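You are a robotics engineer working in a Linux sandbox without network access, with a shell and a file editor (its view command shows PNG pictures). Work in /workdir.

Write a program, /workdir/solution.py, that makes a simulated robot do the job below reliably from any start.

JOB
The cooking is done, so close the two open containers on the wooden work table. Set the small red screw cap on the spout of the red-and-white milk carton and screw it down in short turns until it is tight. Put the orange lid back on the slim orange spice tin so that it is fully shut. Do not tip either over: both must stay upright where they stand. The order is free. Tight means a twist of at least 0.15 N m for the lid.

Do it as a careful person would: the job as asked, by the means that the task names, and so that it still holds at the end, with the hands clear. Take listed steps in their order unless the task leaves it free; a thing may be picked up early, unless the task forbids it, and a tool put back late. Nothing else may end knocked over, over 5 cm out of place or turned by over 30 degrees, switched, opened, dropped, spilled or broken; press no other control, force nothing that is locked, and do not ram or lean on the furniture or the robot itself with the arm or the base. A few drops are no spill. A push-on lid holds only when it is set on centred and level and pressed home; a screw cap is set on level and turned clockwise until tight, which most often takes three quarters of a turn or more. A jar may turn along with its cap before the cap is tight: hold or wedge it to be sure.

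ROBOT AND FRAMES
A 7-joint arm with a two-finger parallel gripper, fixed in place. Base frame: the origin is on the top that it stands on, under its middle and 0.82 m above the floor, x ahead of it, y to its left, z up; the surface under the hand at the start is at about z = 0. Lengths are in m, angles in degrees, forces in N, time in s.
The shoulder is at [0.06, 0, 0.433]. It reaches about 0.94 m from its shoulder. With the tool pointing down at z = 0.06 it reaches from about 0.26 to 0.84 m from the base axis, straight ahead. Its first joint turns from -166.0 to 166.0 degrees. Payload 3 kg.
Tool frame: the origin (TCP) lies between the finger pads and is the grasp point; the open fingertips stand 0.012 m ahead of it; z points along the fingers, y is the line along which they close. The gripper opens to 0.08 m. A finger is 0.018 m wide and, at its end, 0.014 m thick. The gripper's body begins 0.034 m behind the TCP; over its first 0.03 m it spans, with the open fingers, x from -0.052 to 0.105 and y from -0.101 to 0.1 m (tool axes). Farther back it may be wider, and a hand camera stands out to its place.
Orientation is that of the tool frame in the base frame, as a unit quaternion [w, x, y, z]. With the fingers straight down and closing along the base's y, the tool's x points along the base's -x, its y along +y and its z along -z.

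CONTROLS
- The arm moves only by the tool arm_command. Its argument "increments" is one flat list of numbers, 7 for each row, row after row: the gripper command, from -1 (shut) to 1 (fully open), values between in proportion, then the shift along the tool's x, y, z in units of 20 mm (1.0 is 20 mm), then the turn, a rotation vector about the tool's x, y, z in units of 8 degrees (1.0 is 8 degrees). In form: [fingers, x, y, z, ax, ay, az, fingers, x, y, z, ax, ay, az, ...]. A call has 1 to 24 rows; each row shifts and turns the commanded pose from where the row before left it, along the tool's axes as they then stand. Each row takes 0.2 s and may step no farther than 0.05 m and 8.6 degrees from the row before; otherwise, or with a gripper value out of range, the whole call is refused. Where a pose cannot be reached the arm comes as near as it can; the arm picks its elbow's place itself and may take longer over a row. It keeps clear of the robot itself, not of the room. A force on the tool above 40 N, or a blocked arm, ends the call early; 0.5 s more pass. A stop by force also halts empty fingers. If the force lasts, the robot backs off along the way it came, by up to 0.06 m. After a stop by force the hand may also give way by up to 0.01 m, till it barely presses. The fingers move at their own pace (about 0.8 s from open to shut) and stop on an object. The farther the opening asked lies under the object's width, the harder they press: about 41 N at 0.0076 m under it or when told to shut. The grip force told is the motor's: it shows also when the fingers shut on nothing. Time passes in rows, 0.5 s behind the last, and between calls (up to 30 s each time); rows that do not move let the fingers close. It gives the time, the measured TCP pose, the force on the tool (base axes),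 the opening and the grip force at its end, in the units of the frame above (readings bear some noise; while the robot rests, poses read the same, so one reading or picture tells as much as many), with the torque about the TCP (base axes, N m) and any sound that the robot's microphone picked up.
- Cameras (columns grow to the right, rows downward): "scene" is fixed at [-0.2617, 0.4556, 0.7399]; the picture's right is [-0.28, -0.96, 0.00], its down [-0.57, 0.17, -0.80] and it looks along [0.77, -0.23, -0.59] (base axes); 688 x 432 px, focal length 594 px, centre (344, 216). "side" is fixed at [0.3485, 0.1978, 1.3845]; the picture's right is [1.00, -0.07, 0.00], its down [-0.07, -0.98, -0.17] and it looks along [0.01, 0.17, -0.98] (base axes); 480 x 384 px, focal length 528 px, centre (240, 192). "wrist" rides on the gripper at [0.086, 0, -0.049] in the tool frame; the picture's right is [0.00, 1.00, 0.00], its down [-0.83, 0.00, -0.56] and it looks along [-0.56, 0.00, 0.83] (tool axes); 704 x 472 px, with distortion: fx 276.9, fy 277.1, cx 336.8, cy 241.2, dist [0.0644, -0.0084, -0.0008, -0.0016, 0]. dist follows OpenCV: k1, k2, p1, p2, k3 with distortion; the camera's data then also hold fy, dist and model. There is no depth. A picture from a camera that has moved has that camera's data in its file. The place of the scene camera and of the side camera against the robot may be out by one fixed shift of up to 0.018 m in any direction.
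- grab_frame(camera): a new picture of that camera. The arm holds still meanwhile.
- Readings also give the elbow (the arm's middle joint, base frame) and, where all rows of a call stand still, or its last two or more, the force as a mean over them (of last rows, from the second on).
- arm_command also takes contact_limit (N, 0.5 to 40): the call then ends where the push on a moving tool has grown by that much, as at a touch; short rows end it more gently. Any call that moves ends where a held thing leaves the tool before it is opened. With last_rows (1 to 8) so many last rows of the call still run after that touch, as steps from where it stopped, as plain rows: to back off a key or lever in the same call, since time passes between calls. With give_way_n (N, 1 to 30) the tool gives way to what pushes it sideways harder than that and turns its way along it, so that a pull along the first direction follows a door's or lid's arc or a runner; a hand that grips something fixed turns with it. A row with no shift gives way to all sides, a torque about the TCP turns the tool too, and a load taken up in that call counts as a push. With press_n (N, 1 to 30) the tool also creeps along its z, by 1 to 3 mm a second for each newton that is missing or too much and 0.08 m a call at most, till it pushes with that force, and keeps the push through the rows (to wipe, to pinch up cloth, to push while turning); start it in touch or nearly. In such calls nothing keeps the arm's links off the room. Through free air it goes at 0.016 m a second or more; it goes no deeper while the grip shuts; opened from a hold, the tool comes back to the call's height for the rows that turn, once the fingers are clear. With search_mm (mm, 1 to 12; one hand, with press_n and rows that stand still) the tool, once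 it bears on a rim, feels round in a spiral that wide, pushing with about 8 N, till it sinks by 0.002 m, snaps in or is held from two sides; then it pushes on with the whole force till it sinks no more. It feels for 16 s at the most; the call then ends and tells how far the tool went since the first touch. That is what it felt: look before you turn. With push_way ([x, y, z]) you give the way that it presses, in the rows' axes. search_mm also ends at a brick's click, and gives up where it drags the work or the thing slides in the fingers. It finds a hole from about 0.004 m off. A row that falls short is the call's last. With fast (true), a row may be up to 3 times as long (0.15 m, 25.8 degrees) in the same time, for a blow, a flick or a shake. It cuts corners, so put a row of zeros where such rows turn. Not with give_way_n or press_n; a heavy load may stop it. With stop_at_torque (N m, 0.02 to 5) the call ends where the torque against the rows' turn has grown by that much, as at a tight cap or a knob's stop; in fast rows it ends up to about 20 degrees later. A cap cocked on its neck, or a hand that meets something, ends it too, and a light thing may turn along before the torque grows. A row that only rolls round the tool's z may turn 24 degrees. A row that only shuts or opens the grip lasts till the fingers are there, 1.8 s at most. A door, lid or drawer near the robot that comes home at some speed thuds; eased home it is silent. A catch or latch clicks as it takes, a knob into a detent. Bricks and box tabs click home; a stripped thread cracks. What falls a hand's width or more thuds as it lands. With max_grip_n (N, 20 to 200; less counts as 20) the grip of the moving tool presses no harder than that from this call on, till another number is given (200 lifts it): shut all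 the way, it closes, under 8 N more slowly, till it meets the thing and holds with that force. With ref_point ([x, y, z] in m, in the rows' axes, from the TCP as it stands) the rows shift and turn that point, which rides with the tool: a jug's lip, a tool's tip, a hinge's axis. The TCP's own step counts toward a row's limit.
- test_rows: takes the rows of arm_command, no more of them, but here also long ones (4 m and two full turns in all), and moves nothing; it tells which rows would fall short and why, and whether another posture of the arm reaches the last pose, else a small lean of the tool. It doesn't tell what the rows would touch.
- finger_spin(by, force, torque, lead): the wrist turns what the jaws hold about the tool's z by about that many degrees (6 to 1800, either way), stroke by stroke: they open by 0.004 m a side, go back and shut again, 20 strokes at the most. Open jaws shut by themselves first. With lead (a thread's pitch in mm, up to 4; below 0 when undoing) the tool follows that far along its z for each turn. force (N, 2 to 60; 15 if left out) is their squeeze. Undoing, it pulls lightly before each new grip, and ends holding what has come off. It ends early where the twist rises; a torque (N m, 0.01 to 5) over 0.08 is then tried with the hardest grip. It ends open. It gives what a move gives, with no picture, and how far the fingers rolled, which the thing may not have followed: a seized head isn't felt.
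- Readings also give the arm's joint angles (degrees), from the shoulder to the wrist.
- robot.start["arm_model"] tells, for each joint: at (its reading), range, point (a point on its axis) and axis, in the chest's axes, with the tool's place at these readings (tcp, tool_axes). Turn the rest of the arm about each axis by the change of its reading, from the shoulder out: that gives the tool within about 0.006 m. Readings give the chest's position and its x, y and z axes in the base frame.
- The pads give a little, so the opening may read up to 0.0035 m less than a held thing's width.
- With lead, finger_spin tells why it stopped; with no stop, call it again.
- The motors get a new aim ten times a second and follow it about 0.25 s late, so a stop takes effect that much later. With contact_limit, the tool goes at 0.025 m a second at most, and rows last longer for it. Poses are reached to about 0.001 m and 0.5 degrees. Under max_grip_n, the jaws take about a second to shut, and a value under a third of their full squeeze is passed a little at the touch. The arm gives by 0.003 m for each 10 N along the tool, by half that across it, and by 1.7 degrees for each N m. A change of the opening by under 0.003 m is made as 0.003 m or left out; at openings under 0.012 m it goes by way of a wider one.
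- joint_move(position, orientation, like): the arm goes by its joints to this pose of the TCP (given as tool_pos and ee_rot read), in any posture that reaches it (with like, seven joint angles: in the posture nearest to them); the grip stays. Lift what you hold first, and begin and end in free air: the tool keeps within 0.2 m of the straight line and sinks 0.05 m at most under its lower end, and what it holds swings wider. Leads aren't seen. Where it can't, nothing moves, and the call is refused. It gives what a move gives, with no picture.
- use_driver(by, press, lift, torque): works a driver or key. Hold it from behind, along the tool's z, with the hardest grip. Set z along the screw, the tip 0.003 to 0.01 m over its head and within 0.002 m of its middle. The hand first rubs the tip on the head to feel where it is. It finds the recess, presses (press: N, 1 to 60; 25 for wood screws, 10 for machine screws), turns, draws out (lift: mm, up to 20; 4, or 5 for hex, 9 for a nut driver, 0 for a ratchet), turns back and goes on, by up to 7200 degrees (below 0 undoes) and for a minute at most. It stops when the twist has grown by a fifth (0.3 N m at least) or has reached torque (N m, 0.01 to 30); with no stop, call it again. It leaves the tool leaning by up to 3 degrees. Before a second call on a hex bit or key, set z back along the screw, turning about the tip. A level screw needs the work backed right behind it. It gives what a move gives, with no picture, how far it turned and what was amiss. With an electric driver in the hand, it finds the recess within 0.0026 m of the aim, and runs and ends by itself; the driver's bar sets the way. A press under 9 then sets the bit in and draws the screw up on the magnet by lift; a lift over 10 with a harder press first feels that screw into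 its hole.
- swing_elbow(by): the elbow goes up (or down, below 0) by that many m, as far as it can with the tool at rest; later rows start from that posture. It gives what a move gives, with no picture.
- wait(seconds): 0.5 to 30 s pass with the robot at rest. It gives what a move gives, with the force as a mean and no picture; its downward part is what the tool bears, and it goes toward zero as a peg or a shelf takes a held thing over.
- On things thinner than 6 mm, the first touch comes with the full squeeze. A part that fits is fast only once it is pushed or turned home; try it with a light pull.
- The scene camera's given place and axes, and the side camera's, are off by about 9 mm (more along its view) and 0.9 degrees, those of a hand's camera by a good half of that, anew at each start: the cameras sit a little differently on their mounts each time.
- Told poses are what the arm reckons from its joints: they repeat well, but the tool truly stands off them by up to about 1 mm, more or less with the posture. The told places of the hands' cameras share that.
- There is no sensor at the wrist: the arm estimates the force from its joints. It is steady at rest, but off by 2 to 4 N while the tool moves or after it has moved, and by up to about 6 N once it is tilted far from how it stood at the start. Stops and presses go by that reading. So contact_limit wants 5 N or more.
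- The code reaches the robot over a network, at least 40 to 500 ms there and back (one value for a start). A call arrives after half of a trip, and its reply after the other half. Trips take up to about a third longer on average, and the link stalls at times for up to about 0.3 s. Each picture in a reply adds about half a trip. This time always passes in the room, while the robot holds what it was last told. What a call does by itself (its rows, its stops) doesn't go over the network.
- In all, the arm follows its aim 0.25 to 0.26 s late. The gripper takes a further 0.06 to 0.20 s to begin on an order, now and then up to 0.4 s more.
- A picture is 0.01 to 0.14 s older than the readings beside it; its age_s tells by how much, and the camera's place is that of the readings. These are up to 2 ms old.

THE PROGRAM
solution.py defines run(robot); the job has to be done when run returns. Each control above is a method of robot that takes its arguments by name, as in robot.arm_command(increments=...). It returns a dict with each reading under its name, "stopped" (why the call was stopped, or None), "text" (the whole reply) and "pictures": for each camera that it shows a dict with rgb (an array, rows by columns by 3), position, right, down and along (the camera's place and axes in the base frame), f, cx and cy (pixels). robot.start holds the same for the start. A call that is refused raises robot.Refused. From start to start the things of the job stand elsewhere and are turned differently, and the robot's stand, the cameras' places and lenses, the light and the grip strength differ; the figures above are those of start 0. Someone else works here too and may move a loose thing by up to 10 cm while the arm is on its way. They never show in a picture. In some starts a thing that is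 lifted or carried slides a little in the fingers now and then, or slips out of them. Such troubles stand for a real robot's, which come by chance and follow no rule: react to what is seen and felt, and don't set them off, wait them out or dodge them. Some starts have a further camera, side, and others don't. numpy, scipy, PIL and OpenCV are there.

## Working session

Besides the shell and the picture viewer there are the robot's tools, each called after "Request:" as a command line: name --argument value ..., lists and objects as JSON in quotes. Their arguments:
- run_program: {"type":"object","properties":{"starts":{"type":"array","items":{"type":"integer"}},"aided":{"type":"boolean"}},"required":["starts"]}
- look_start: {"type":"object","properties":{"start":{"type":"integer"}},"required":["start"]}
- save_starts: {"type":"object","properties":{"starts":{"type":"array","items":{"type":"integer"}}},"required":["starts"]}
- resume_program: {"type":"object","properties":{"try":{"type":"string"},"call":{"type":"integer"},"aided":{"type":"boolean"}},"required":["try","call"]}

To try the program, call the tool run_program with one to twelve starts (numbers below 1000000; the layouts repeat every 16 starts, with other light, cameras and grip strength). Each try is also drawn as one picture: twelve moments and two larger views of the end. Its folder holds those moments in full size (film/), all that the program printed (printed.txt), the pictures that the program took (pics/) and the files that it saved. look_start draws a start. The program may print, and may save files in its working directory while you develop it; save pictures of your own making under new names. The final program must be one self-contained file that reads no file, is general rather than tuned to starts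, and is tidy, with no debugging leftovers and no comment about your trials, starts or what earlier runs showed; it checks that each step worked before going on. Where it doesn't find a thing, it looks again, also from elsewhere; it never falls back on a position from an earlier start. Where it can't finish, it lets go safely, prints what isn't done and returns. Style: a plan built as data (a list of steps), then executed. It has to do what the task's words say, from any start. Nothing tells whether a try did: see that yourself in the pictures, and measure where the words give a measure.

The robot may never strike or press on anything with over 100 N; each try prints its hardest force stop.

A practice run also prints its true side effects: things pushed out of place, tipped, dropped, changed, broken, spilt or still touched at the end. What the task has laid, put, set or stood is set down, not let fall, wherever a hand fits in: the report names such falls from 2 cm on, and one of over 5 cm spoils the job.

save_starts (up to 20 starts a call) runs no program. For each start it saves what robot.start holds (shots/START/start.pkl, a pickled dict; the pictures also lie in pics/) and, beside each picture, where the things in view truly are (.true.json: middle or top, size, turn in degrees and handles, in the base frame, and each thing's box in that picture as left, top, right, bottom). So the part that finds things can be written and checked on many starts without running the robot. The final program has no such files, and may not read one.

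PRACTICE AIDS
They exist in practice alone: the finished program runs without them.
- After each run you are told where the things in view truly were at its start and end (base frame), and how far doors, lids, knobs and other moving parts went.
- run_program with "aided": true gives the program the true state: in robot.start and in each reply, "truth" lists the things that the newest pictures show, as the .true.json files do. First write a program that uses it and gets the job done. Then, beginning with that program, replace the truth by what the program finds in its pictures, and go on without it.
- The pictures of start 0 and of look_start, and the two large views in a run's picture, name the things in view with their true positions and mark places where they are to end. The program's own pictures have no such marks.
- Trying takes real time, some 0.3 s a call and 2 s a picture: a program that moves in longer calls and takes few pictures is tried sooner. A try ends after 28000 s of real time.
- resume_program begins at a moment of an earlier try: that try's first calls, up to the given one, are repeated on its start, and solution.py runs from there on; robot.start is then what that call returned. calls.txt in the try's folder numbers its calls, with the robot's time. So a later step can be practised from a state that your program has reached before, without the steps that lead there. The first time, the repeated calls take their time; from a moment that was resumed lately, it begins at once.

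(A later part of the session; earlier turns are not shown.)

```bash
CLOSURES = {"cap": Closure("carton", 0.194, 0.191), "lid": Closure("tin", 0.097, 0.096)}
LEANS = (0.0, 8.0, -8.0, 14.0, -14.0, 20.0, 25.0)
AMPLE_ROOM, LEAST_ROOM = 0.02, 0.003
FIRST_TURN, STROKE = 50.0, 100.0        # the hand's turn with the grip that brings the cap, and with each later one
LIGHT_PRESS, FIRM_PRESS = 8.0, 23.0     # on the cap; under the firm one the table holds the carton with over 0.2 N m
NUDGES = ((0, 0), (1, 0), (-1, 0), (2, 0), (-2, 0), (0, 1), (0, -1))    # in steps of 1.2 mm along the tool's x and y


def grasp(kind, lean, lift=0.0015):
    """A hold: the part's foot in the tool's axes, and the lean at which the part is level.

    The fingers point at the part's middle and end `lift` above its underside.
    """
    middle, axes, angle = SHAPES[kind].height / 2, tool_axes(0.0, lean), np.radians(abs(lean))
    above = lift + 0.012 * np.cos(angle) + 0.009 * np.sin(angle) - middle
    return np.r_[above / np.cos(angle) * UP - middle * axes[2], lean]


def pose_for(hold, foot, yaw):
    """The pose at which a part in this hold is level and has its foot at a place."""
    return np.r_[foot - tool_axes(yaw, hold[3]) @ hold[:3], yaw, hold[3]]


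def wide_for(kind):
    return 2 * SHAPES[kind].radius + 0.018


def fit_hold(view, kind, hold):
    """Fit the outline of the part between the fingers; gives its hold and the agreement."""
    place, axes = view.tool()
    shape = SHAPES[kind]
    hold, _, agreement = fit_outline(
        view, shape.circles, shape.colour, lambda v: (place + axes @ v[:3], axes @ tool_axes(0.0, v[3]).T),
        hold, (0.003, 0.001, 0.003, 6.0), (14, 7, 4, 2, 2))
    return hold, agreement


class Job:
    def __init__(self, robot):
        self.arm, self.table = Arm(robot), Table()
        views = [View(picture) for picture in robot.start["pictures"].values()]
        self.hints = {kind: likely_places(views, kind) for kind in SHAPES}
        self.stage = dict.fromkeys(CLOSURES, Stage.UNKNOWN)
        self.calibrated = False
        self.hold = None            # of the part in the fingers
        self.hold_bias = None       # what a fit of its outline is off by
        self.taken_from = None      # its foot and the yaw when it was picked up

    # ------------------------------------------------------------ finding

    def note(self, view):
        """Update the places of the open containers and loose parts that a picture shows; gives their kinds."""
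        kinds = [closure.container for part, closure in CLOSURES.items() if self.stage[part] < Stage.SET_ON]
        kinds += [part for part in CLOSURES if self.stage[part] < Stage.HELD]
        return [kind for kind in kinds if self.recognise(view, kind)]

    def recognise(self, view, kind):
        for score, guess in spot(view, kind):
            if score < 0.4 or (kind in CLOSURES and self.table.hides(guess, view)):
                say("   (weak", kind, round(score, 2), err(kind, guess), ")") if near_truth(kind, guess) else None #D
                continue
            foot, _, agreement = measure(view, kind, guess, 0.0001 if self.calibrated else 0.005)
            say("   recognise", kind, round(score, 2), foot, round(agreement, 2), err(kind, foot)) #D
            if agreement > 0.6:
                self.table.feet[kind] = foot * [1, 1, 0]
                if kind == "carton":
                    self.table.heading = carton_heading(view, foot)[0]
                return True
        return False

    def lose(self, kind, near):
        self.table.feet.pop(kind, None)
        self.hints[kind].insert(0, near)

    def find(self, kind):
        """Where a thing stands. Looks from high up: toward each hint of it, then from bearings to either side."""
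        hints = self.hints[kind][:3] or [self.arm.pose]
        outlooks = [(azimuth(place), np.clip(np.hypot(*place[:2]), 0.38, 0.48)) for place in hints]
        outlooks += [(np.clip(outlooks[0][0] + by, -30, 90), 0.40) for by in (25, 50, -25, -50)]
        for bearing, radius in outlooks:
            pose = np.r_[turn("z", bearing) @ [radius, 0.0, 0.42], bearing, -10.0]
            if kind not in self.table.feet and self.arm.joints_at(pose):
                say("  look for", kind, "from", pose) #D
                self.arm.travel(pose)
                self.note(self.arm.look())
        if kind not in self.table.feet:
            raise Trouble(f"the {kind} is nowhere to be seen")
        return self.table.feet[kind]

    def look_down_on(self, kind):
        """Three pictures side by side from above a thing, at the handiest yaw from which nothing hides it."""
        foot, steps = self.table.feet[kind], ((0.02, 0.02, 0), (0.02, -0.02, 0), (-0.02, -0.02, 0))

        def cost(yaw):
            camera = foot + 0.30 * UP + tool_axes(yaw, -10.0) @ (CAMERA_PLACE + [0.03, 0, 0])
            hidden = kind in CLOSURES and self.table.gap_along(foot, camera) < 0.015
            return 1000 * hidden + abs(yaw - self.arm.pose[3]) + 2 * max(0, abs(yaw - azimuth(foot) - 20) - 70)

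        for yaw in sorted(yaws_at(foot), key=cost):
            poses = [np.r_[foot + 0.30 * UP + turn("z", yaw) @ step, yaw, -10.0] for step in steps]
            if self.arm.joints_at(*poses):
                self.arm.travel(poses[0])
                views = [self.arm.look()]
                for pose in poses[1:]:
                    self.arm.go(pose)
                    views.append(self.arm.look())
                return views
        raise Trouble(f"the {kind} is out of reach")

    def survey(self, kind):
        """Find a thing and map what stands around it."""
        for _ in range(4):
            foot = self.find(kind)
            views = self.look_down_on(kind)
            if not any(kind in self.note(view) for view in views[::-1]):
                self.lose(kind, foot)
            elif apart(foot, self.table.feet[kind]) < 0.025:
                self.table.add_clutter(relief(views))
                return self.table.feet[kind]
        raise Trouble(f"the {kind} does not show from above where it seemed to be")

    def measure_close(self, view, kind):
        """Measure a thing that should be right under the hand."""
        foot, _, agreement = measure(view, kind, self.table.feet[kind])
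        say("   close", kind, foot, round(agreement, 2), err(kind, foot), "tool", self.arm.seen) #D
        if agreement < 0.45 or apart(foot, self.table.feet[kind]) > 0.005:
            raise Trouble(f"the {kind} is no longer where it was")
        self.table.feet[kind] = foot * [1, 1, 0]
        return self.table.feet[kind]

    def calibrate_camera(self, _):
        """Look at the carton's spout from all round and from several heights, to learn how the hand's camera sits."""
        if self.calibrated:
            return
        arm, foot, seen = self.arm, self.find("carton"), []
        arm.opening = 0.08
        for yaw, height in ((5.0, 0.33), (-60.0, 0.235), (30.0, 0.27), (120.0, 0.225), (75.0, 0.30)):
            pose = np.r_[foot[:2], height, azimuth(foot) + yaw, 0.0]
            if arm.joints_at(pose):
                arm.go(pose) if seen else arm.travel(pose)
                view = arm.look()
                fits = [measure(view, "carton", guess, 0.005) for _, guess in spot(view, "carton", foot, 0.025, 1)]
                say("   spout", [(f[0], f[2]) for f in fits]) #D
                seen += [edges for _, edges, agreement in fits if agreement > 0.5]
                if not seen:
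                    break
        if len(seen) >= 4:
            mount, (foot,) = calibrate(arm.mount, [(foot, seen)])
            misfits = [np.median(np.abs(edges.misfit(foot, mount=mount))) for edges in seen]
            say("   calibrated", mount[:3] * 1000, np.degrees(mount[3:]), np.array(misfits), foot, err("carton", foot)) #D
            if max(misfits) < 1.2:
                arm.mount, self.table.feet["carton"], self.calibrated = mount, foot * [1, 1, 0], True
                return
        self.lose("carton", foot)
        raise Trouble("the looks at the spout do not agree")

    def survey_container(self, kind):
        self.survey(CLOSURES[kind].container)

    # ------------------------------------------------------------ choosing

    def best_yaw(self, kind, hold, foot, besides, sweep=0.0):
        """The yaw that leaves most room for hand and arm, with a part in this hold at this place.

        From there the hand must be able to turn clockwise by `sweep`. Gives (room, yaw).
        """
        middle, choices = azimuth(foot) + 30 + sweep / 2, []
        for yaw in yaws_at(foot)[int(np.ceil(sweep / 10)):]:
            poses = [pose_for(hold, foot, yaw - by) for by in np.arange(0.0, sweep + 1, 25.0)]
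            room = min(self.table.gap(hand_points(pose, wide_for(kind)), besides).min() for pose in poses)
            choices.append((min(room, AMPLE_ROOM), 1e-5 * abs(yaw - middle), poses))
        best = (-1.0, 0.0, middle)
        for room, cost, poses in sorted(choices, key=lambda choice: choice[1] - choice[0]):
            if room - cost <= best[0] - best[1]:
                break
            stops = self.arm.joints_at(*poses)
            if stops:
                for centres, radii in map(self.arm.build.ball_places, stops):
                    room = min(room, np.min(self.table.gap(centres) - radii))
                if room - cost > best[0] - best[1]:
                    best = (room, cost, poses[0][3])
        return best[0], best[2]

    def yaw_at_container(self, kind, hold, sweep=FIRST_TURN):
        container = CLOSURES[kind].container
        seat = self.table.feet[container] + CLOSURES[kind].home * UP
        return self.best_yaw(kind, hold, seat, (kind, container), sweep if kind == "cap" else 0.0)

    def choose_grasp(self, kind):
        """The hold and the yaw for picking a part up that leave room both there and at its container."""
        choices = []
        for lean in LEANS:
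            hold = grasp(kind, lean)
            room, yaw = self.best_yaw(kind, hold, self.table.feet[kind], (kind,))
            if room >= LEAST_ROOM:
                room = min(room, self.yaw_at_container(kind, hold)[0])
            say("   lean", lean, "room", round(room, 4), "yaw", round(yaw)) #D
            if room >= LEAST_ROOM:
                choices.append((room - 0.0003 * abs(lean), hold, yaw))
            if room >= AMPLE_ROOM:
                break
        if not choices:
            raise Trouble(f"there is no room for the hand at the {kind}")
        return max(choices, key=lambda choice: choice[0])[1:]

    # ------------------------------------------------------------ handling

    def holds(self, kind):
        return self.arm.opening == 0 and abs(self.arm.reading["gripper_width"] - 2 * SHAPES[kind].radius) < 0.004

    def held_foot(self):
        return self.arm.seen[:3] + tool_axes(*self.arm.seen[3:]) @ self.hold[:3]

    def take(self, kind):
        width = self.arm.grip(0.0)
        say("   grip", width, self.arm.reading["gripper_force"]) #D
        if not self.holds(kind):
            raise Trouble(f"the fingers shut to {width:.3f} m, not on the {kind}")

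    def let_go(self, kind):
        self.arm.grip(wide_for(kind))
        self.hold = None

    def pick_up(self, kind):
        arm, foot = self.arm, self.survey(kind)
        hold, yaw = self.choose_grasp(kind)
        say("  grasp", hold, yaw) #D
        arm.opening = wide_for(kind)
        arm.travel(at_height(pose_for(hold, foot, yaw), TRAVEL))
        for height in (0.13, 0.065, 0.022):
            arm.go(raised(pose_for(hold, foot, yaw), height), 0.02)
            foot = self.measure_close(arm.look(), kind)
        arm.go(pose_for(hold, foot, yaw), 0.004, contact_limit=TOUCH + 2)
        self.measure_close(arm.look(), kind)
        self.take(kind)
        view = arm.look()
        place, axes = view.tool()
        self.hold = np.r_[(foot - place) @ axes * [1, 0, 1], arm.seen[4]]
        fitted, agreement = fit_hold(view, kind, self.hold)
        self.hold_bias = fitted - self.hold
        say("   hold", self.hold * [1e3, 1e3, 1e3, 1], "bias", self.hold_bias * [1e3, 1e3, 1e3, 1], round(agreement, 2), true_hold(kind, view), arm.reading["joint angles"]) #D
        self.stage[kind], self.taken_from = Stage.HELD, (self.table.feet.pop(kind), yaw)
        arm.go(at_height(arm.pose, TRAVEL), 0.02)
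        self.follow_hold(arm.look(), kind)

    def follow_hold(self, view, kind):
        """See that the part is still in the fingers, and where it has slid to."""
        if not self.holds(kind):
            raise Trouble(f"the {kind} has slipped out")
        fitted, agreement = fit_hold(view, kind, self.hold + self.hold_bias)
        say("   in hand", (fitted - self.hold_bias) * [1e3, 1e3, 1e3, 1], round(agreement, 2), true_hold(kind, view)) #D
        slide = fitted - self.hold_bias - self.hold
        if agreement > 0.5:
            self.hold = self.hold + slide * [1, 0, 1, abs(slide[3]) > 4.0]

    def put_back(self, kind):
        """Set the part in the fingers down where it was taken from."""
        foot, yaw = self.taken_from
        self.arm.travel(pose_for(self.hold, foot + 0.012 * UP, yaw))
        self.arm.lower(0.014, 0.004)
        self.let_go(kind)
        self.stage[kind], self.table.feet[kind] = Stage.LOOSE, foot

    def set_on(self, kind):
        arm, closure = self.arm, CLOSURES[kind]
        rim = SHAPES[closure.container].height
        foot = self.survey(closure.container)
        self.follow_hold(arm.look(), kind)
        room, yaw = self.yaw_at_container(kind, self.hold)
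        say("  set on: room", room, "yaw", yaw) #D
        if room < LEAST_ROOM:
            raise Trouble(f"there is no room for the hand at the {closure.container}", Stage.LOOSE)
        arm.travel(pose_for(self.hold, foot + (rim + 0.038) * UP, yaw))
        for nudge in NUDGES:
            view = arm.look()
            self.follow_hold(view, kind)
            foot = self.measure_close(view, closure.container)
            aim = foot + 0.0012 * turn("z", yaw) @ np.r_[nudge, 0]
            arm.settle(pose_for(self.hold, aim + (rim + 0.004) * UP, yaw))
            arm.lower(rim + 0.005 - closure.set_on, 0.002)
            say("   lowered", self.held_foot() - foot, arm.reading["wrist_force"], seat_error(kind), arm.reading["joint angles"]) #D
            if self.holds(kind) and self.held_foot()[2] < closure.set_on + 0.002:
                return
            arm.go(raised(arm.pose, rim + 0.038 - self.held_foot()[2]), 0.01)
        raise Trouble(f"the {kind} does not go onto the {closure.container}", Stage.LOOSE)

    # ------------------------------------------------------------ closing

    def track_carton(self, view):
        """Follow the carton by its spout's flange and its top; gives how far it has turned since the last look."""
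        table = self.table
        foot, _, agreement = fit_outline(view, (FLANGE,), "pale", upright, table.feet["carton"],
                                         (0.002, 0.002, 0.0001), (10, 5, 3, 2))
        if agreement > 0.25:
            table.feet["carton"] = foot * [1, 1, 0]
        say("      flange", foot, round(agreement, 2), err("cap", foot), "underside", cap_height(view, foot)) #D
        heading, agreement = max((carton_heading(view, table.feet["carton"], near) for near in (table.heading, None)),
                                 key=lambda fit: fit[1])
        say("      heading", round(heading, 1), round(agreement, 2), "tool", self.arm.seen, round(self.arm.push(), 1), self.arm.reading["torque"][2], seat_error("cap")) #D
        if agreement < 0.25:
            raise Trouble("the carton's top is not where it was")
        change = wrap(heading - table.heading, 90.0)
        table.heading += change
        return change

    def grip_cap_afresh(self):
        """Take the cap on the spout from straight above, with a whole stroke ahead."""
        arm, hold, seat = self.arm, grasp("cap", 0.0, 0.004), CLOSURES["cap"].home * UP
        room, yaw = self.yaw_at_container("cap", hold, STROKE)
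        if room < LEAST_ROOM:
            raise Trouble("there is no room to turn the cap")
        arm.opening = wide_for("cap")
        above = raised(pose_for(hold, self.table.feet["carton"] + seat, yaw), 0.015)
        if apart(arm.pose, above) < 0.02:
            arm.go(at_height(arm.pose, above[2]))
            arm.go(above)
        else:
            arm.travel(above)
        self.track_carton(arm.look())
        arm.settle(pose_for(hold, self.table.feet["carton"] + seat, yaw))
        self.take("cap")
        self.hold = hold

    def end_stroke(self, foot, yaw, heading):
        """Take the weight off, turn the carton back to its old heading if it has come along, and let go."""
        arm = self.arm
        self.track_carton(arm.press(1.0, pose_for(self.hold, foot, yaw)))
        if abs(heading - self.table.heading) > 5:
            arm.go(at_height(pose_for(self.hold, foot, yaw + heading - self.table.heading), arm.pose[2]), angle=5.0)
            self.table.heading = heading
        self.let_go("cap")
        self.track_carton(arm.look())

    def screw_down(self, kind):
        """Turn the cap in strokes, pressing the carton onto the table, till the carton slides round with the hand."""
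        arm, heading, step = self.arm, self.table.heading, 20.0
        if self.hold is not None:
            foot, yaw = self.table.feet["carton"], arm.pose[3]
            arm.press(LIGHT_PRESS, pose_for(self.hold, foot, yaw))
            for by in (FIRST_TURN / 2, FIRST_TURN):
                self.track_carton(arm.bear(LIGHT_PRESS, pose_for(self.hold, foot, yaw - by)))
            self.end_stroke(foot, yaw - FIRST_TURN, heading)
        for _ in range(10):
            self.grip_cap_afresh()
            foot, yaw, along = self.table.feet["carton"], arm.pose[3], 0
            last_yaw = yaw - STROKE
            self.track_carton(arm.press(FIRM_PRESS, pose_for(self.hold, foot, yaw)))
            while along < 3 and yaw - step > last_yaw - 1 and arm.seen[2] - 0.012 > FLANGE[1] + 0.0015:
                yaw -= step
                followed = -self.track_carton(arm.bear(FIRM_PRESS, pose_for(self.hold, foot, yaw)))
                along = along + (arm.push() > FIRM_PRESS - 3) if followed > 0.7 * step else 0
                say("    step", step, "followed", round(followed, 1), "along", along) #D
                step = 7.0 if followed > 0.15 * step else 20.0
            self.end_stroke(foot, yaw, heading)
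            if along == 3:
                return
        raise Trouble("the cap does not get tight")

    def press_home(self, kind):
        """Press the lid down till it snaps."""
        arm = self.arm
        arm.sounds, pose = arm.sounds[-1:], arm.pose
        for _ in range(10):
            if any("snap" in sound for sound in arm.sounds):
                break
            arm.bear(20.0, pose)
            say("    press", arm.seen, arm.push(), arm.sounds, seat_error(kind)) #D
        else:
            raise Trouble("the lid does not snap on", Stage.HELD)
        arm.press(1.0, pose)
        self.let_go(kind)

    def check_closed(self, kind):
        arm, closure, shape = self.arm, CLOSURES[kind], SHAPES[kind]
        arm.go(raised(arm.pose, 0.015))
        view = arm.look()
        if kind == "cap":
            self.track_carton(view)
        seat = self.table.feet[closure.container] + closure.home * UP
        foot, _, agreement = fit_outline(view, shape.circles, shape.colour, upright, seat, (0.0005, 0.0005, 0.003), (8, 4, 2, 2))
        say("   check", foot - seat, agreement, seat_error(kind)) #D

    def withdraw(self, kind, back_to=None):
        """Take the hand up and away. A part that is being carried stays in it, unless the work goes back further."""
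        arm = self.arm
        arm.look()
        if self.stage[kind] == Stage.HELD and not self.holds(kind):
            self.stage[kind] = Stage.LOOSE
            self.lose(kind, arm.pose[:3])
        if back_to is not None:
            if back_to < Stage.HELD and self.holds(kind):
                self.put_back(kind)
            self.stage[kind] = min(self.stage[kind], back_to)
        if self.stage[kind] != Stage.HELD and arm.opening == 0:
            self.let_go(kind)
        if arm.pose[2] < TRAVEL:
            arm.send(line(arm.pose, at_height(arm.pose, TRAVEL + 0.03), 0.02))


def cap_height(view, foot): #D
    f, _, a = fit_outline(view, ((0.0129, 0.0),), "red", upright, foot * [1, 1, 0] + 0.192 * UP, (0.00002, 0.00002, 0.003), (8, 4, 2, 2)) #D
    return round(f[2], 4), round(a, 2) #D


# ---------------------------------------------------------------- the plan

@dataclass(frozen=True)
class Step:
    part: str
    task: str
    action: Callable
    gives: Stage


PLAN = [
    Step("cap", "calibrate the hand's camera", Job.calibrate_camera, Stage.CAMERA_READY),
    Step("cap", "find the carton", Job.survey_container, Stage.LOOSE),
    Step("cap", "pick up the cap", Job.pick_up, Stage.HELD),
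    Step("cap", "set the cap on the spout", Job.set_on, Stage.SET_ON),
    Step("cap", "screw the cap tight", Job.screw_down, Stage.HOME),
    Step("cap", "check the cap", Job.check_closed, Stage.CHECKED),
    Step("lid", "calibrate the hand's camera", Job.calibrate_camera, Stage.CAMERA_READY),
    Step("lid", "find the tin", Job.survey_container, Stage.LOOSE),
    Step("lid", "pick up the lid", Job.pick_up, Stage.HELD),
    Step("lid", "set the lid on the tin", Job.set_on, Stage.SET_ON),
    Step("lid", "press the lid home", Job.press_home, Stage.HOME),
    Step("lid", "check the lid", Job.check_closed, Stage.CHECKED),
]
ATTEMPTS = 4


def run(robot):
    job = Job(robot)
    for part in CLOSURES:
        for _ in range(ATTEMPTS):
            back_to = None
            try:
                for step in PLAN:
                    if step.part == part and job.stage[part] < step.gives:
                        say("STEP", step.task, job.arm.reading["t"]) #D
                        step.action(job, part)
                        job.stage[part] = step.gives
            except (Trouble, robot.Refused) as trouble:
                print(f"Could not {step.task}: {trouble}")
                back_to = getattr(trouble, "back_to", None)
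            job.withdraw(part, back_to)
            if job.stage[part] == Stage.CHECKED:
                break
    undone = [step.task for step in PLAN if job.stage[step.part] < step.gives]
    print("Not done: " + "; ".join(undone) if undone else "Both containers are closed.")
EOF
python - <<'EOF'
s=open('/workdir/src/40_room.py').read()
s=s[:s.index("    def hides(")]+'''    def gap_along(self, foot, camera):
        """How near the line of sight to a flat part passes by the carton or the tin."""
        sight = np.linspace(foot + 0.007 * UP, camera, 60)
        return min([self.gap_to(kind, sight).min() for kind in ("carton", "tin") if kind in self.feet], default=1.0)
'''
open('/workdir/src/40_room.py','w').write(s)
s=open('/workdir/src/60_job.py').read()
s=s.replace("self.table.hides(guess, view)","self.table.gap_along(guess, view.camera()[0]) == 0")
open('/workdir/src/60_job.py','w').write(s)
s=open('/workdir/dev/hook.py').read()
s=s.replace("def true_hold(","def near_truth(kind, foot):\n    t = TRUTH.get(NAMES[kind])\n    return t is not None and apart(foot, t['centre']) < 0.02\ndef true_hold(")
open('/workdir/dev/hook.py','w').write(s)
EOF
./build.sh dev; python dev/t_spot.py | cut -c1-200 | head -40
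cat > dev/t_ik.py <<'EOF'
import sys,time; sys.path.insert(0,'dev')
from lib import *
b=Build(pickle.load(open('shots/5/start.pkl','rb')))
t=time.time()
for r in (0.28,0.3,0.32,0.35,0.4,0.6,0.75,0.8,0.84):
    for z,lean in ((0.014,0),(0.014,25),(0.11,0),(0.205,0),(0.205,25),(0.3,-10),(0.42,-10)):
        f=turn('z',45)@[r,0,z]
        print('r',r,'z',z,'lean',lean,''.join('#' if b.follow([np.r_[f[:2],max(z,.27),y,lean],np.r_[f,y,lean]]) else '.' for y in yaws_at(f)))
print(time.time()-t)
EOF
python dev/t_ik.py
```

```text
1186 solution.py
0 carton 0.9/0.0/0.4 f0.4 | tin 1.0/0.2/0.8 f0.3 | cap 0.8/1.0/0.0 f0.5 | lid 1.0/1.0/0.9 f0.6
1 carton 0.9/1.0/0.7 f0.4 | tin 1.0/0.9/0.4 f0.5 | cap 1.0/1.0/0.8 f0.5 | lid 1.0/1.0/0.9 f0.6
2 carton 0.2/1.0/0.6 f0.7 | tin 0.0/0.5/0.8 f1.0!!('scene', [0.67, 0.47]) | cap 1.0/1.0/0.0 f0.5 | lid 1.0/1.0/0.8 f0.7
3 carton 0.8/0.8/0.6 f0.4 | tin 0.3/1.0/1.0 f0.7 | cap 0.4/0.0/0.0 f1.0!!('wrist', [0.34, 0.23]) | lid 0.8/0.0/0.0 f1.0!!('wrist', [0.42, 0.45])
4 carton 0.9/0.9/0.7 f0.4 | tin 1.0/1.0/0.0 f0.4 | cap 0.0/0.0/0.0 f0.9!!('wrist', [0.34, 0.22]) | lid 0.0/0.0/0.0 f1.0!!('wrist', [0.42, 0.45])
5 carton 1.0/0.0/0.8 f0.4 | tin 1.0/1.0/0.9 f0.5 | cap 0.9/1.0/0.9 f0.6 | lid 1.0/1.0/0.9 f0.6
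6 carton 1.0/0.0/0.8 f0.3 | tin 1.0/1.0/0.7 f1.0!!('wrist', [0.83, 0.06]) | cap 1.0/0.0/0.7 f1.0!!('wrist', [0.4, -0.09]) | lid 0.9/0.0/0.9 f1.0!!('wrist', [0.61, 0.01])
7 carton 0.8/1.0/1.0 f0.3 | tin 0.9/0.9/0.9 f1.0!!('side', [0.07, -0.25]) | cap 0.8/1.0/0.8 f0.5 | lid 0.7/1.0/0.9 f0.7
8 carton 0.6/1.0/0.5 f0.4 | tin 1.0/1.0/0.9 f0.5 | cap 0.9/1.0/1.0 f0.5 | lid 0.8/1.0/1.0 f0.8
9 carton 1.0/1.0/0.7 f0.3 | tin 1.0/1.0/0.7 f0.3 | cap 1.0/1.0/0.9 f0.5 | lid 0.7/1.0/0.9 f0.6
10 carton 0.6/0.0/1.0 f0.3 | tin 1.0/0.8/0.8 f0.8 | cap 0.5/1.0/0.7 f0.5 | lid 0.6/0.8/0.9 f0.8
11 carton 0.7/0.0/0.7 f0.4 | tin 0.7/0.9/0.0 f0.7 | cap 0.7/1.0/0.7 f0.5 | lid 0.0/0.5/0.9 f0.8
12 carton 1.0/0.9/0.8 f0.3 | tin 1.0/0.0/0.0 f0.7 | cap 0.9/1.0/0.8 f0.5 | lid 1.0/0.9/0.9 f0.7
13 carton 0.9/0.0/0.7 f0.4 | tin 1.0/1.0/0.9 f0.5 | cap 1.0/1.0/0.9 f0.6 | lid 1.0/0.3/1.0 f0.7
14 carton 1.0/0.0/0.7 f0.3 | tin 1.0/0.0/0.7 f0.9 | cap 0.0/0.0/0.0 f0.8!!('scene', [0.37, 0.25]) | lid 0.0/0.0/0.0 f0.9!!('scene', [0.45, 0.47])
15 carton 0.5/0.7/0.9 f0.4 | tin 0.9/1.0/0.4 f0.8 | cap 0.8/0.0/0.8 f0.5 | lid 0.9/1.0/0.9 f0.7
16 carton 0.8/0.0/0.6 f0.4 | tin 1.0/0.0/0.7 f0.4 | cap 1.0/0.0/0.9 f0.6 | lid 1.0/0.9/0.9 f0.9!!('wrist', [0.44, 0.61])
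17 carton 0.8/0.0/1.0 f0.3 | tin 1.0/1.0/0.0 f0.4 | cap 0.9/0.9/0.0 f0.5 | lid 1.0/0.9/0.9 f0.6
18 carton 0.8/1.0/0.6 f0.4 | tin 1.0/1.0/0.7 f0.7 | cap 1.0/1.0/0.8 f0.5 | lid 0.8/0.9/0.8 f0.8
19 carton 0.8/0.0/0.9 f0.3 | tin 1.0/0.0/0.7 f0.7 | cap 1.0/0.0/0.0 f0.7 | lid 1.0/0.0/0.0 f0.8
20 carton 1.0/0.0/0.8 f0.4 | tin 1.0/0.4/0.0 f0.4 | cap 0.0/1.0/0.0 f0.5 | lid 1.0/1.0/0.9 f0.6
21 carton 1.0/0.0/0.9 f0.4 | tin 1.0/1.0/0.6 f0.6 | cap 0.9/1.0/0.7 f0.6 | lid 1.0/0.9/0.8 f0.6
22 carton 1.0/0.5/0.9 f0.4 | tin 1.0/1.0/1.0 f0.9!!('wrist', [0.84, 0.1]) | cap 1.0/0.9/0.7 f0.7 | lid 0.0/0.0/0.9 f1.0!!('scene', [0.62, 0.01])
23 carton 1.0/0.0/0.7 f0.2 | tin 1.0/0.9/0.5 f0.6 | cap 0.9/1.0/0.8 f0.5 | lid 1.0/0.0/0.9 f0.7
24 carton 1.0/0.0/0.8 f0.4 | tin 0.9/0.9/0.8 f0.7 | cap 0.5/1.0/0.9 f0.5 | lid 1.0/1.0/1.0 f0.7
25 carton 0.7/1.0/0.6 f0.3 | tin 0.9/0.9/0.4 f0.6 | cap 0.0/1.0/0.7 f0.5 | lid 0.4/1.0/0.8 f0.6
26 carton 0.9/0.4/1.0 f0.3 | tin 0.9/0.2/0.8 f1.0!!('side', [0.24, -0.04]) | cap 1.0/1.0/0.8 f0.6 | lid 1.0/0.0/0.8 f0.7
27 carton 0.9/0.9/0.8 f0.4 | tin 0.4/1.0/0.7 f0.3 | cap 1.0/1.0/0.9 f0.4 | lid 0.8/0.9/0.9 f0.8
28 carton 1.0/0.0/0.6 f0.4 | tin 0.9/0.0/0.4 f0.6 | cap 1.0/1.0/0.9 f0.6 | lid 1.0/0.0/0.9 f0.6
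29 carton 1.0/0.0/0.7 f0.3 | tin 1.0/0.0/1.0 f0.7 | cap 0.0/1.0/1.0 f0.6 | lid 1.0/0.0/0.8 f0.9!!('scene', [0.49, 0.43])
30 carton 0.8/0.6/0.9 f0.3 | tin 0.8/1.0/0.5 f1.0!!('wrist', [0.59, 0.61]) | cap 1.0/1.0/0.7 f0.6 | lid 0.9/1.0/0.7 f0.6
31 carton 0.7/1.0/0.6 f0.4 | tin 0.8/1.0/0.0 f0.6 | cap 0.0/0.0/0.6 f0.5!!('wrist', [0.86, -0.28]) | lid 0.9/1.0/0.8 f0.6
36 carton 0.9/0.0/0.7 f0.3 | tin 1.0/0.0/0.7 f0.3 | cap 0.9/0.0/0.0 f0.8!!('side', [0.34, 0.22]) | lid 1.0/0.0/0.0 f0.9!!('wrist', [0.42, 0.45])
38 carton 0.6/0.2/1.0 f0.3 | tin 1.0/1.0/0.8 f0.7 | cap 0.8/0.0/0.0 f1.0!!('wrist', [0.4, -0.09]) | lid 0.0/0.0/0.0 f1.0!!('wrist', [0.62, 0.01])
42 carton 0.8/0.4/1.0 f0.3 | tin 1.0/0.9/0.0 f1.0!!('side', [0.12, -0.21]) | cap 1.0/0.9/0.8 f0.8 | lid 1.0/1.0/1.0 f0.7
46 carton 0.8/1.0/0.9 f0.4 | tin 1.0/1.0/0.0 f0.4 | cap 1.0/1.0/0.8 f0.5 | lid 0.0/0.0/0.9 f1.0!!('scene', [0.47, 0.46])
555555 carton 0.8/0.9/0.8 f0.3 | tin 1.0/0.8/0.3 f0.4 | cap 1.0/0.0/0.8 f0.7 | lid 1.0/0.0/0.0 f1.0!!('wrist', [0.42, 0.44])
7.468508720397949
r 0.28 z 0.014 lean 0 .............................
r 0.28 z 0.014 lean 25 ........................#####
r 0.28 z 0.11 lean 0 .............................
r 0.28 z 0.205 lean 0 .............................
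r 0.28 z 0.205 lean 25 ........................#####
r 0.28 z 0.3 lean -10 .............................
r 0.28 z 0.42 lean -10 ########################.....
r 0.3 z 0.014 lean 0 .............................
r 0.3 z 0.014 lean 25 ......................#######
r 0.3 z 0.11 lean 0 .............................
r 0.3 z 0.205 lean 0 .............................
r 0.3 z 0.205 lean 25 ......................#######
r 0.3 z 0.3 lean -10 ........######...............
r 0.3 z 0.42 lean -10 ############################.
r 0.32 z 0.014 lean 0 .............................
r 0.32 z 0.014 lean 25 ....................#########
r 0.32 z 0.11 lean 0 .............................
r 0.32 z 0.205 lean 0 .............................
r 0.32 z 0.205 lean 25 ....................#########
r 0.32 z 0.3 lean -10 ....##############...........
r 0.32 z 0.42 lean -10 #############################
r 0.35 z 0.014 lean 0 .............................
r 0.35 z 0.014 lean 25 ..................###########
r 0.35 z 0.11 lean 0 .............................
r 0.35 z 0.205 lean 0 .............................
r 0.35 z 0.205 lean 25 ..................###########
r 0.35 z 0.3 lean -10 ######################.......
r 0.35 z 0.42 lean -10 #############################
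r 0.4 z 0.014 lean 0 #############################
r 0.4 z 0.014 lean 25 ............#################
r 0.4 z 0.11 lean 0 #############################
r 0.4 z 0.205 lean 0 #############################
r 0.4 z 0.205 lean 25 ...........##################
r 0.4 z 0.3 lean -10 #############################
r 0.4 z 0.42 lean -10 #############################
r 0.6 z 0.014 lean 0 #############################
r 0.6 z 0.014 lean 25 ........#####################
r 0.6 z 0.11 lean 0 #############################
r 0.6 z 0.205 lean 0 #############################
r 0.6 z 0.205 lean 25 ...##########################
r 0.6 z 0.3 lean -10 #############################
r 0.6 z 0.42 lean -10 #############################
r 0.75 z 0.014 lean 0 #############################
r 0.75 z 0.014 lean 25 ..######################.....
r 0.75 z 0.11 lean 0 #############################
r 0.75 z 0.205 lean 0 #############################
r 0.75 z 0.205 lean 25 .############################
r 0.75 z 0.3 lean -10 #############################
r 0.75 z 0.42 lean -10 #############################
r 0.8 z 0.014 lean 0 #############################
r 0.8 z 0.014 lean 25 .###################.........
r 0.8 z 0.11 lean 0 #############################
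r 0.8 z 0.205 lean 0 #############################
r 0.8 z 0.205 lean 25 ######################.......
r 0.8 z 0.3 lean -10 #############################
r 0.8 z 0.42 lean -10 #####...........#############
r 0.84 z 0.014 lean 0 .............................
r 0.84 z 0.014 lean 25 ....#############............
r 0.84 z 0.11 lean 0 #############################
r 0.84 z 0.205 lean 0 #############################
r 0.84 z 0.205 lean 25 .###################.........
r 0.84 z 0.3 lean -10 ##................###########
r 0.84 z 0.42 lean -10 ......................#######
3.287000894546509
```

```bash
cd /workdir; ls; wc -l src/*.py; cat build.sh; cat src/10_head.py src/20_view.py
```

```text
build.sh
dev
info.py
mont.py
pics
runs
shots
solution.py
src
start0
tile.py
v
   74 src/10_head.py
  150 src/20_view.py
  160 src/30_fit.py
  142 src/40_room.py
  127 src/50_arm.py
  473 src/60_job.py
 1126 total
#!/bin/bash
# build.sh dev | final
cd /workdir
if [ "$1" = final ]; then cat src/*.py | grep -v '#D$' > solution.py; else cat src/*.py dev/hook.py $2 > solution.py; fi
python -c "import ast;ast.parse(open('solution.py').read())" && wc -l solution.py
"""Close the milk carton with its screw cap and the spice tin with its push-on lid.

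The parts are found by colour and size, then measured by fitting their outlines in
pictures of the hand's camera, whose mount is calibrated along the way. Grasps are
chosen for their room against the carton, the tin and a stereo map of the clutter.
Lengths are in m, angles in degrees, forces in N. A pose is (x, y, z, yaw, lean).
"""
from dataclasses import dataclass, field
from enum import IntEnum
from typing import Callable

import cv2
import numpy as np
from scipy.spatial import cKDTree
from scipy.spatial.transform import Rotation

UP = np.array([0.0, 0.0, 1.0])


@dataclass(frozen=True)
class Shape:
    """A part that is round about the vertical, or whose mouth is."""
    radius: float
    height: float
    circles: tuple      # (radius, height) of the circles that make up its outline
    colour: str


SHAPES = {
    "cap": Shape(0.0134, 0.0113, ((0.0129, 0.0), (0.0127, 0.0098), (0.0117, 0.0112)), "red"),
    "lid": Shape(0.0240, 0.014, ((0.0233, 0.0), (0.0233, 0.0128)), "orange"),
    "carton": Shape(0.0345, 0.198, ((0.0160, 0.188), (0.0107, 0.198)), "pale"),
    "tin": Shape(0.020, 0.107, ((0.0187, 0.107),), "steel"),
}
CARTON_TOP = 0.185          # height of the carton's red top at its edges
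FLANGE = SHAPES["carton"].circles[0]


class Trouble(Exception):
    """A step did not work; the text says why, and `back_to` the stage to take the work up from."""

    def __init__(self, text, back_to=None):
        super().__init__(text)
        self.back_to = back_to


def ramp(x, zero, one):
    return np.clip((x - zero) / (one - zero), 0.0, 1.0)


def turn(axis, degrees):
    return Rotation.from_euler(axis, degrees, degrees=True).as_matrix()


def ring(count, radius=1.0, z=0.0):
    angle = np.arange(count) * 2 * np.pi / count
    return np.c_[radius * np.cos(angle), radius * np.sin(angle), np.full(count, z)]


def unit(v):
    return v / np.maximum(np.linalg.norm(v, axis=-1, keepdims=True), 1e-12)


def apart(a, b):
    """The level distance between places."""
    return np.linalg.norm(np.asarray(a)[..., :2] - np.asarray(b)[..., :2], axis=-1)


def azimuth(place):
    return np.degrees(np.arctan2(place[1], place[0]))


def wrap(angle, period):
    return (angle + period / 2) % period - period / 2


# ---------------------------------------------------------------- pictures

CAMERA_PLACE = np.array([0.086, 0.0, -0.049])       # the hand's camera in the tool frame
CAMERA_AXES = np.array([[0.0, 1.0, 0.0], [-0.8269, 0.0, -0.5623], [-0.5623, 0.0, 0.8269]])


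class View:
    """A picture with its camera. `mount` is the camera's shift and turn off its told place."""

    def __init__(self, picture, mount=None):
        self.rgb = np.asarray(picture["rgb"])
        self.told_place = np.asarray(picture["position"], float)
        u, _, vt = np.linalg.svd([picture["right"], picture["down"], picture["along"]])
        self.told_axes = u @ vt
        self.focal = np.array([picture["f"], picture.get("fy", picture["f"])], float)
        self.centre = np.array([picture["cx"], picture["cy"]], float)
        self.dist = np.asarray(picture.get("dist", np.zeros(5)), float)
        self.matrix = np.array([[self.focal[0], 0, self.centre[0]], [0, self.focal[1], self.centre[1]], [0, 0, 1]])
        self.mount = np.zeros(6) if mount is None else mount

    def tool(self):
        """Place and axes of the tool, for a picture of the hand's camera."""
        axes = self.told_axes.T @ CAMERA_AXES
        return self.told_place - axes @ CAMERA_PLACE, axes

    def camera(self, mount=None):
        mount = self.mount if mount is None else mount
        axes = Rotation.from_rotvec(mount[3:]).as_matrix() @ self.told_axes
        return self.told_place + self.told_axes.T @ mount[:3], axes

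    def project(self, points, mount=None):
        place, axes = self.camera(mount)
        q = (points - place) @ axes.T
        depth = np.maximum(q[..., 2], 1e-3)
        x, y = np.clip(q[..., 0] / depth, -2, 2), np.clip(q[..., 1] / depth, -2, 2)
        k1, k2, p1, p2, k3 = self.dist
        rr = x * x + y * y
        radial = 1 + rr * (k1 + rr * (k2 + rr * k3))
        bent = np.stack([x * radial + 2 * p1 * x * y + p2 * (rr + 2 * x * x),
                         y * radial + 2 * p2 * x * y + p1 * (rr + 2 * y * y)], -1)
        return bent * self.focal + self.centre

    def rays(self, pixels):
        flat = cv2.undistortPoints(np.asarray(pixels, float).reshape(-1, 1, 2), self.matrix, self.dist)[:, 0]
        return np.c_[flat, np.ones(len(flat))] @ self.camera()[1]

    def on_level(self, pixels, z):
        """Where the pixels' rays meet the level z; far away for rays that do not go down."""
        place, rays = self.camera()[0], self.rays(pixels)
        return place + rays * ((z - place[2]) / np.minimum(rays[:, 2], -1e-3))[:, None]

    def inside(self, pixels, margin=2):
        limit = np.array(self.rgb.shape[1::-1]) - 1 - margin
        return np.all((pixels >= margin) & (pixels <= limit), axis=-1)

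    def smooth(self, sigma):
        return cv2.GaussianBlur(self.rgb.astype(np.float32), (0, 0), sigma)


def sample(image, pixels):
    """Values of an image at an (n, m, 2) array of pixel places."""
    pixels = pixels.astype(np.float32)
    return np.concatenate([cv2.remap(image, pixels[i:i + 30000], None, cv2.INTER_LINEAR)
                           for i in range(0, len(pixels), 30000)])


def tints(rgb):
    """Green and blue as parts of red: they stay the same in light and shade."""
    return (rgb[..., 1] + 3) / (rgb[..., 0] + 3), (rgb[..., 2] + 3) / (rgb[..., 0] + 3)


def colour_maps(view):
    rgb = view.smooth(0.8)
    green, blue = tints(rgb)
    pale = ramp(blue, 0.55, 0.70) * ramp(green, 0.65, 0.80)
    return {"red": ramp(green, 0.50, 0.38) * ramp(green - blue, 0.24, 0.16),
            "orange": ramp(green, 0.67, 0.59) * ramp(green - blue, 0.12, 0.20) * ramp(blue, 0.42, 0.32),
            "pale": pale, "steel": np.maximum(pale, ramp(rgb[..., 0], 32.0, 20.0))}


def likeness(view, maps, kind, feet):
    """How much the picture looks, from 0 to 1, as if such a thing stood at each of these feet."""
    shape = SHAPES[kind]
    sight = unit(feet + shape.height / 2 * UP - view.camera()[0])
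    across = unit(np.cross(sight, UP))

    def share(colour, offsets):
        return sample(maps[colour], view.project(feet[:, None] + offsets)).mean(1)

    if kind == "carton":
        top = share("red", np.r_[ring(12, 0.024, CARTON_TOP), ring(12, 0.030, CARTON_TOP)])
        spout = ramp(share("pale", ring(12, 0.013, 0.190)), 0.0, 0.8)
        return top * spout * (1 - share("red", ring(16, 0.060, CARTON_TOP)))
    if kind == "tin":
        def strips(sides):
            return np.stack([shape.radius * (s * across + np.sqrt(max(0, 1 - s * s)) * np.cross(across, UP)) + z * UP
                             for s in sides for z in np.linspace(0.01, 0.08, 6)], 1)
        body = ramp(share("orange", strips((-0.75, -0.4, 0.0, 0.4, 0.75))), 0.0, 0.7)
        mouth = share("steel", np.r_[ring(8, 0.015, shape.height), ring(4, 0.006, shape.height)])
        return body * mouth * (1 - share("orange", strips((-1.45, 1.45))))
    steep = np.abs(sight[:, 2:])
    upward = np.cross(across, sight) * (shape.radius * steep + shape.height / 2 * np.sqrt(1 - steep ** 2))

    def oval(disc):
        return (disc[None, :, :1] * (shape.radius * across)[:, None] + disc[None, :, 1:2] * upward[:, None]
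                + shape.height / 2 * UP)
    body = share(shape.colour, oval(np.r_[ring(12, 0.8), ring(6, 0.45)]))
    return body * (1 - share(shape.colour, oval(ring(16, 1.35)))) ** 2


def spot(view, kind, near=None, within=0.15, count=3):
    """The likeliest places of a thing in reach, as (likeness, foot), best first."""
    shape, maps = SHAPES[kind], colour_maps(view)
    seeds = cv2.blur(maps[shape.colour], (5, 5)) > 0.25
    if kind in ("carton", "tin"):
        seeds &= cv2.dilate(maps["red" if kind == "carton" else "orange"], np.ones((61, 61))) > 0.8
    rows, columns = np.nonzero(seeds[::2, ::2])
    if not len(rows):
        return []
    level = {"carton": 0.190, "tin": shape.height}.get(kind, shape.height / 2)
    feet = view.on_level(2 * np.c_[columns, rows], level) * [1, 1, 0]
    feet = feet[(feet[:, 0] > 0.0) & (np.abs(apart(feet, [0.06, 0]) - 0.53) < 0.35)]
    if near is not None:
        feet = feet[apart(feet, near) < within]
    if not len(feet):
        return []
    scores, found = likeness(view, maps, kind, feet), []
    while len(found) < count and scores.max() > 0.15:
        best = scores.argmax()
        close = apart(feet, feet[best]) < 0.04
        found.append((float(scores[best]), feet[close & (scores > 0.95 * scores[best])].mean(0)))
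        scores[close] = 0
    return found


def likely_places(views, kind):
    """Places where the pictures show such a thing, first those that several of them agree on."""
    found = [spot(view, kind) for view in views]

    def support(sighting):
        return sighting[0] + sum(max([score for score, foot in each if apart(foot, sighting[1]) < 0.06], default=0.0)
                                 for each in found)

    places = []
    for score, foot in sorted(sum(found, []), key=support, reverse=True):
        if score > 0.25 and all(apart(foot, place) > 0.08 for place in places):
            places.append(foot)
    return places[:3]
```

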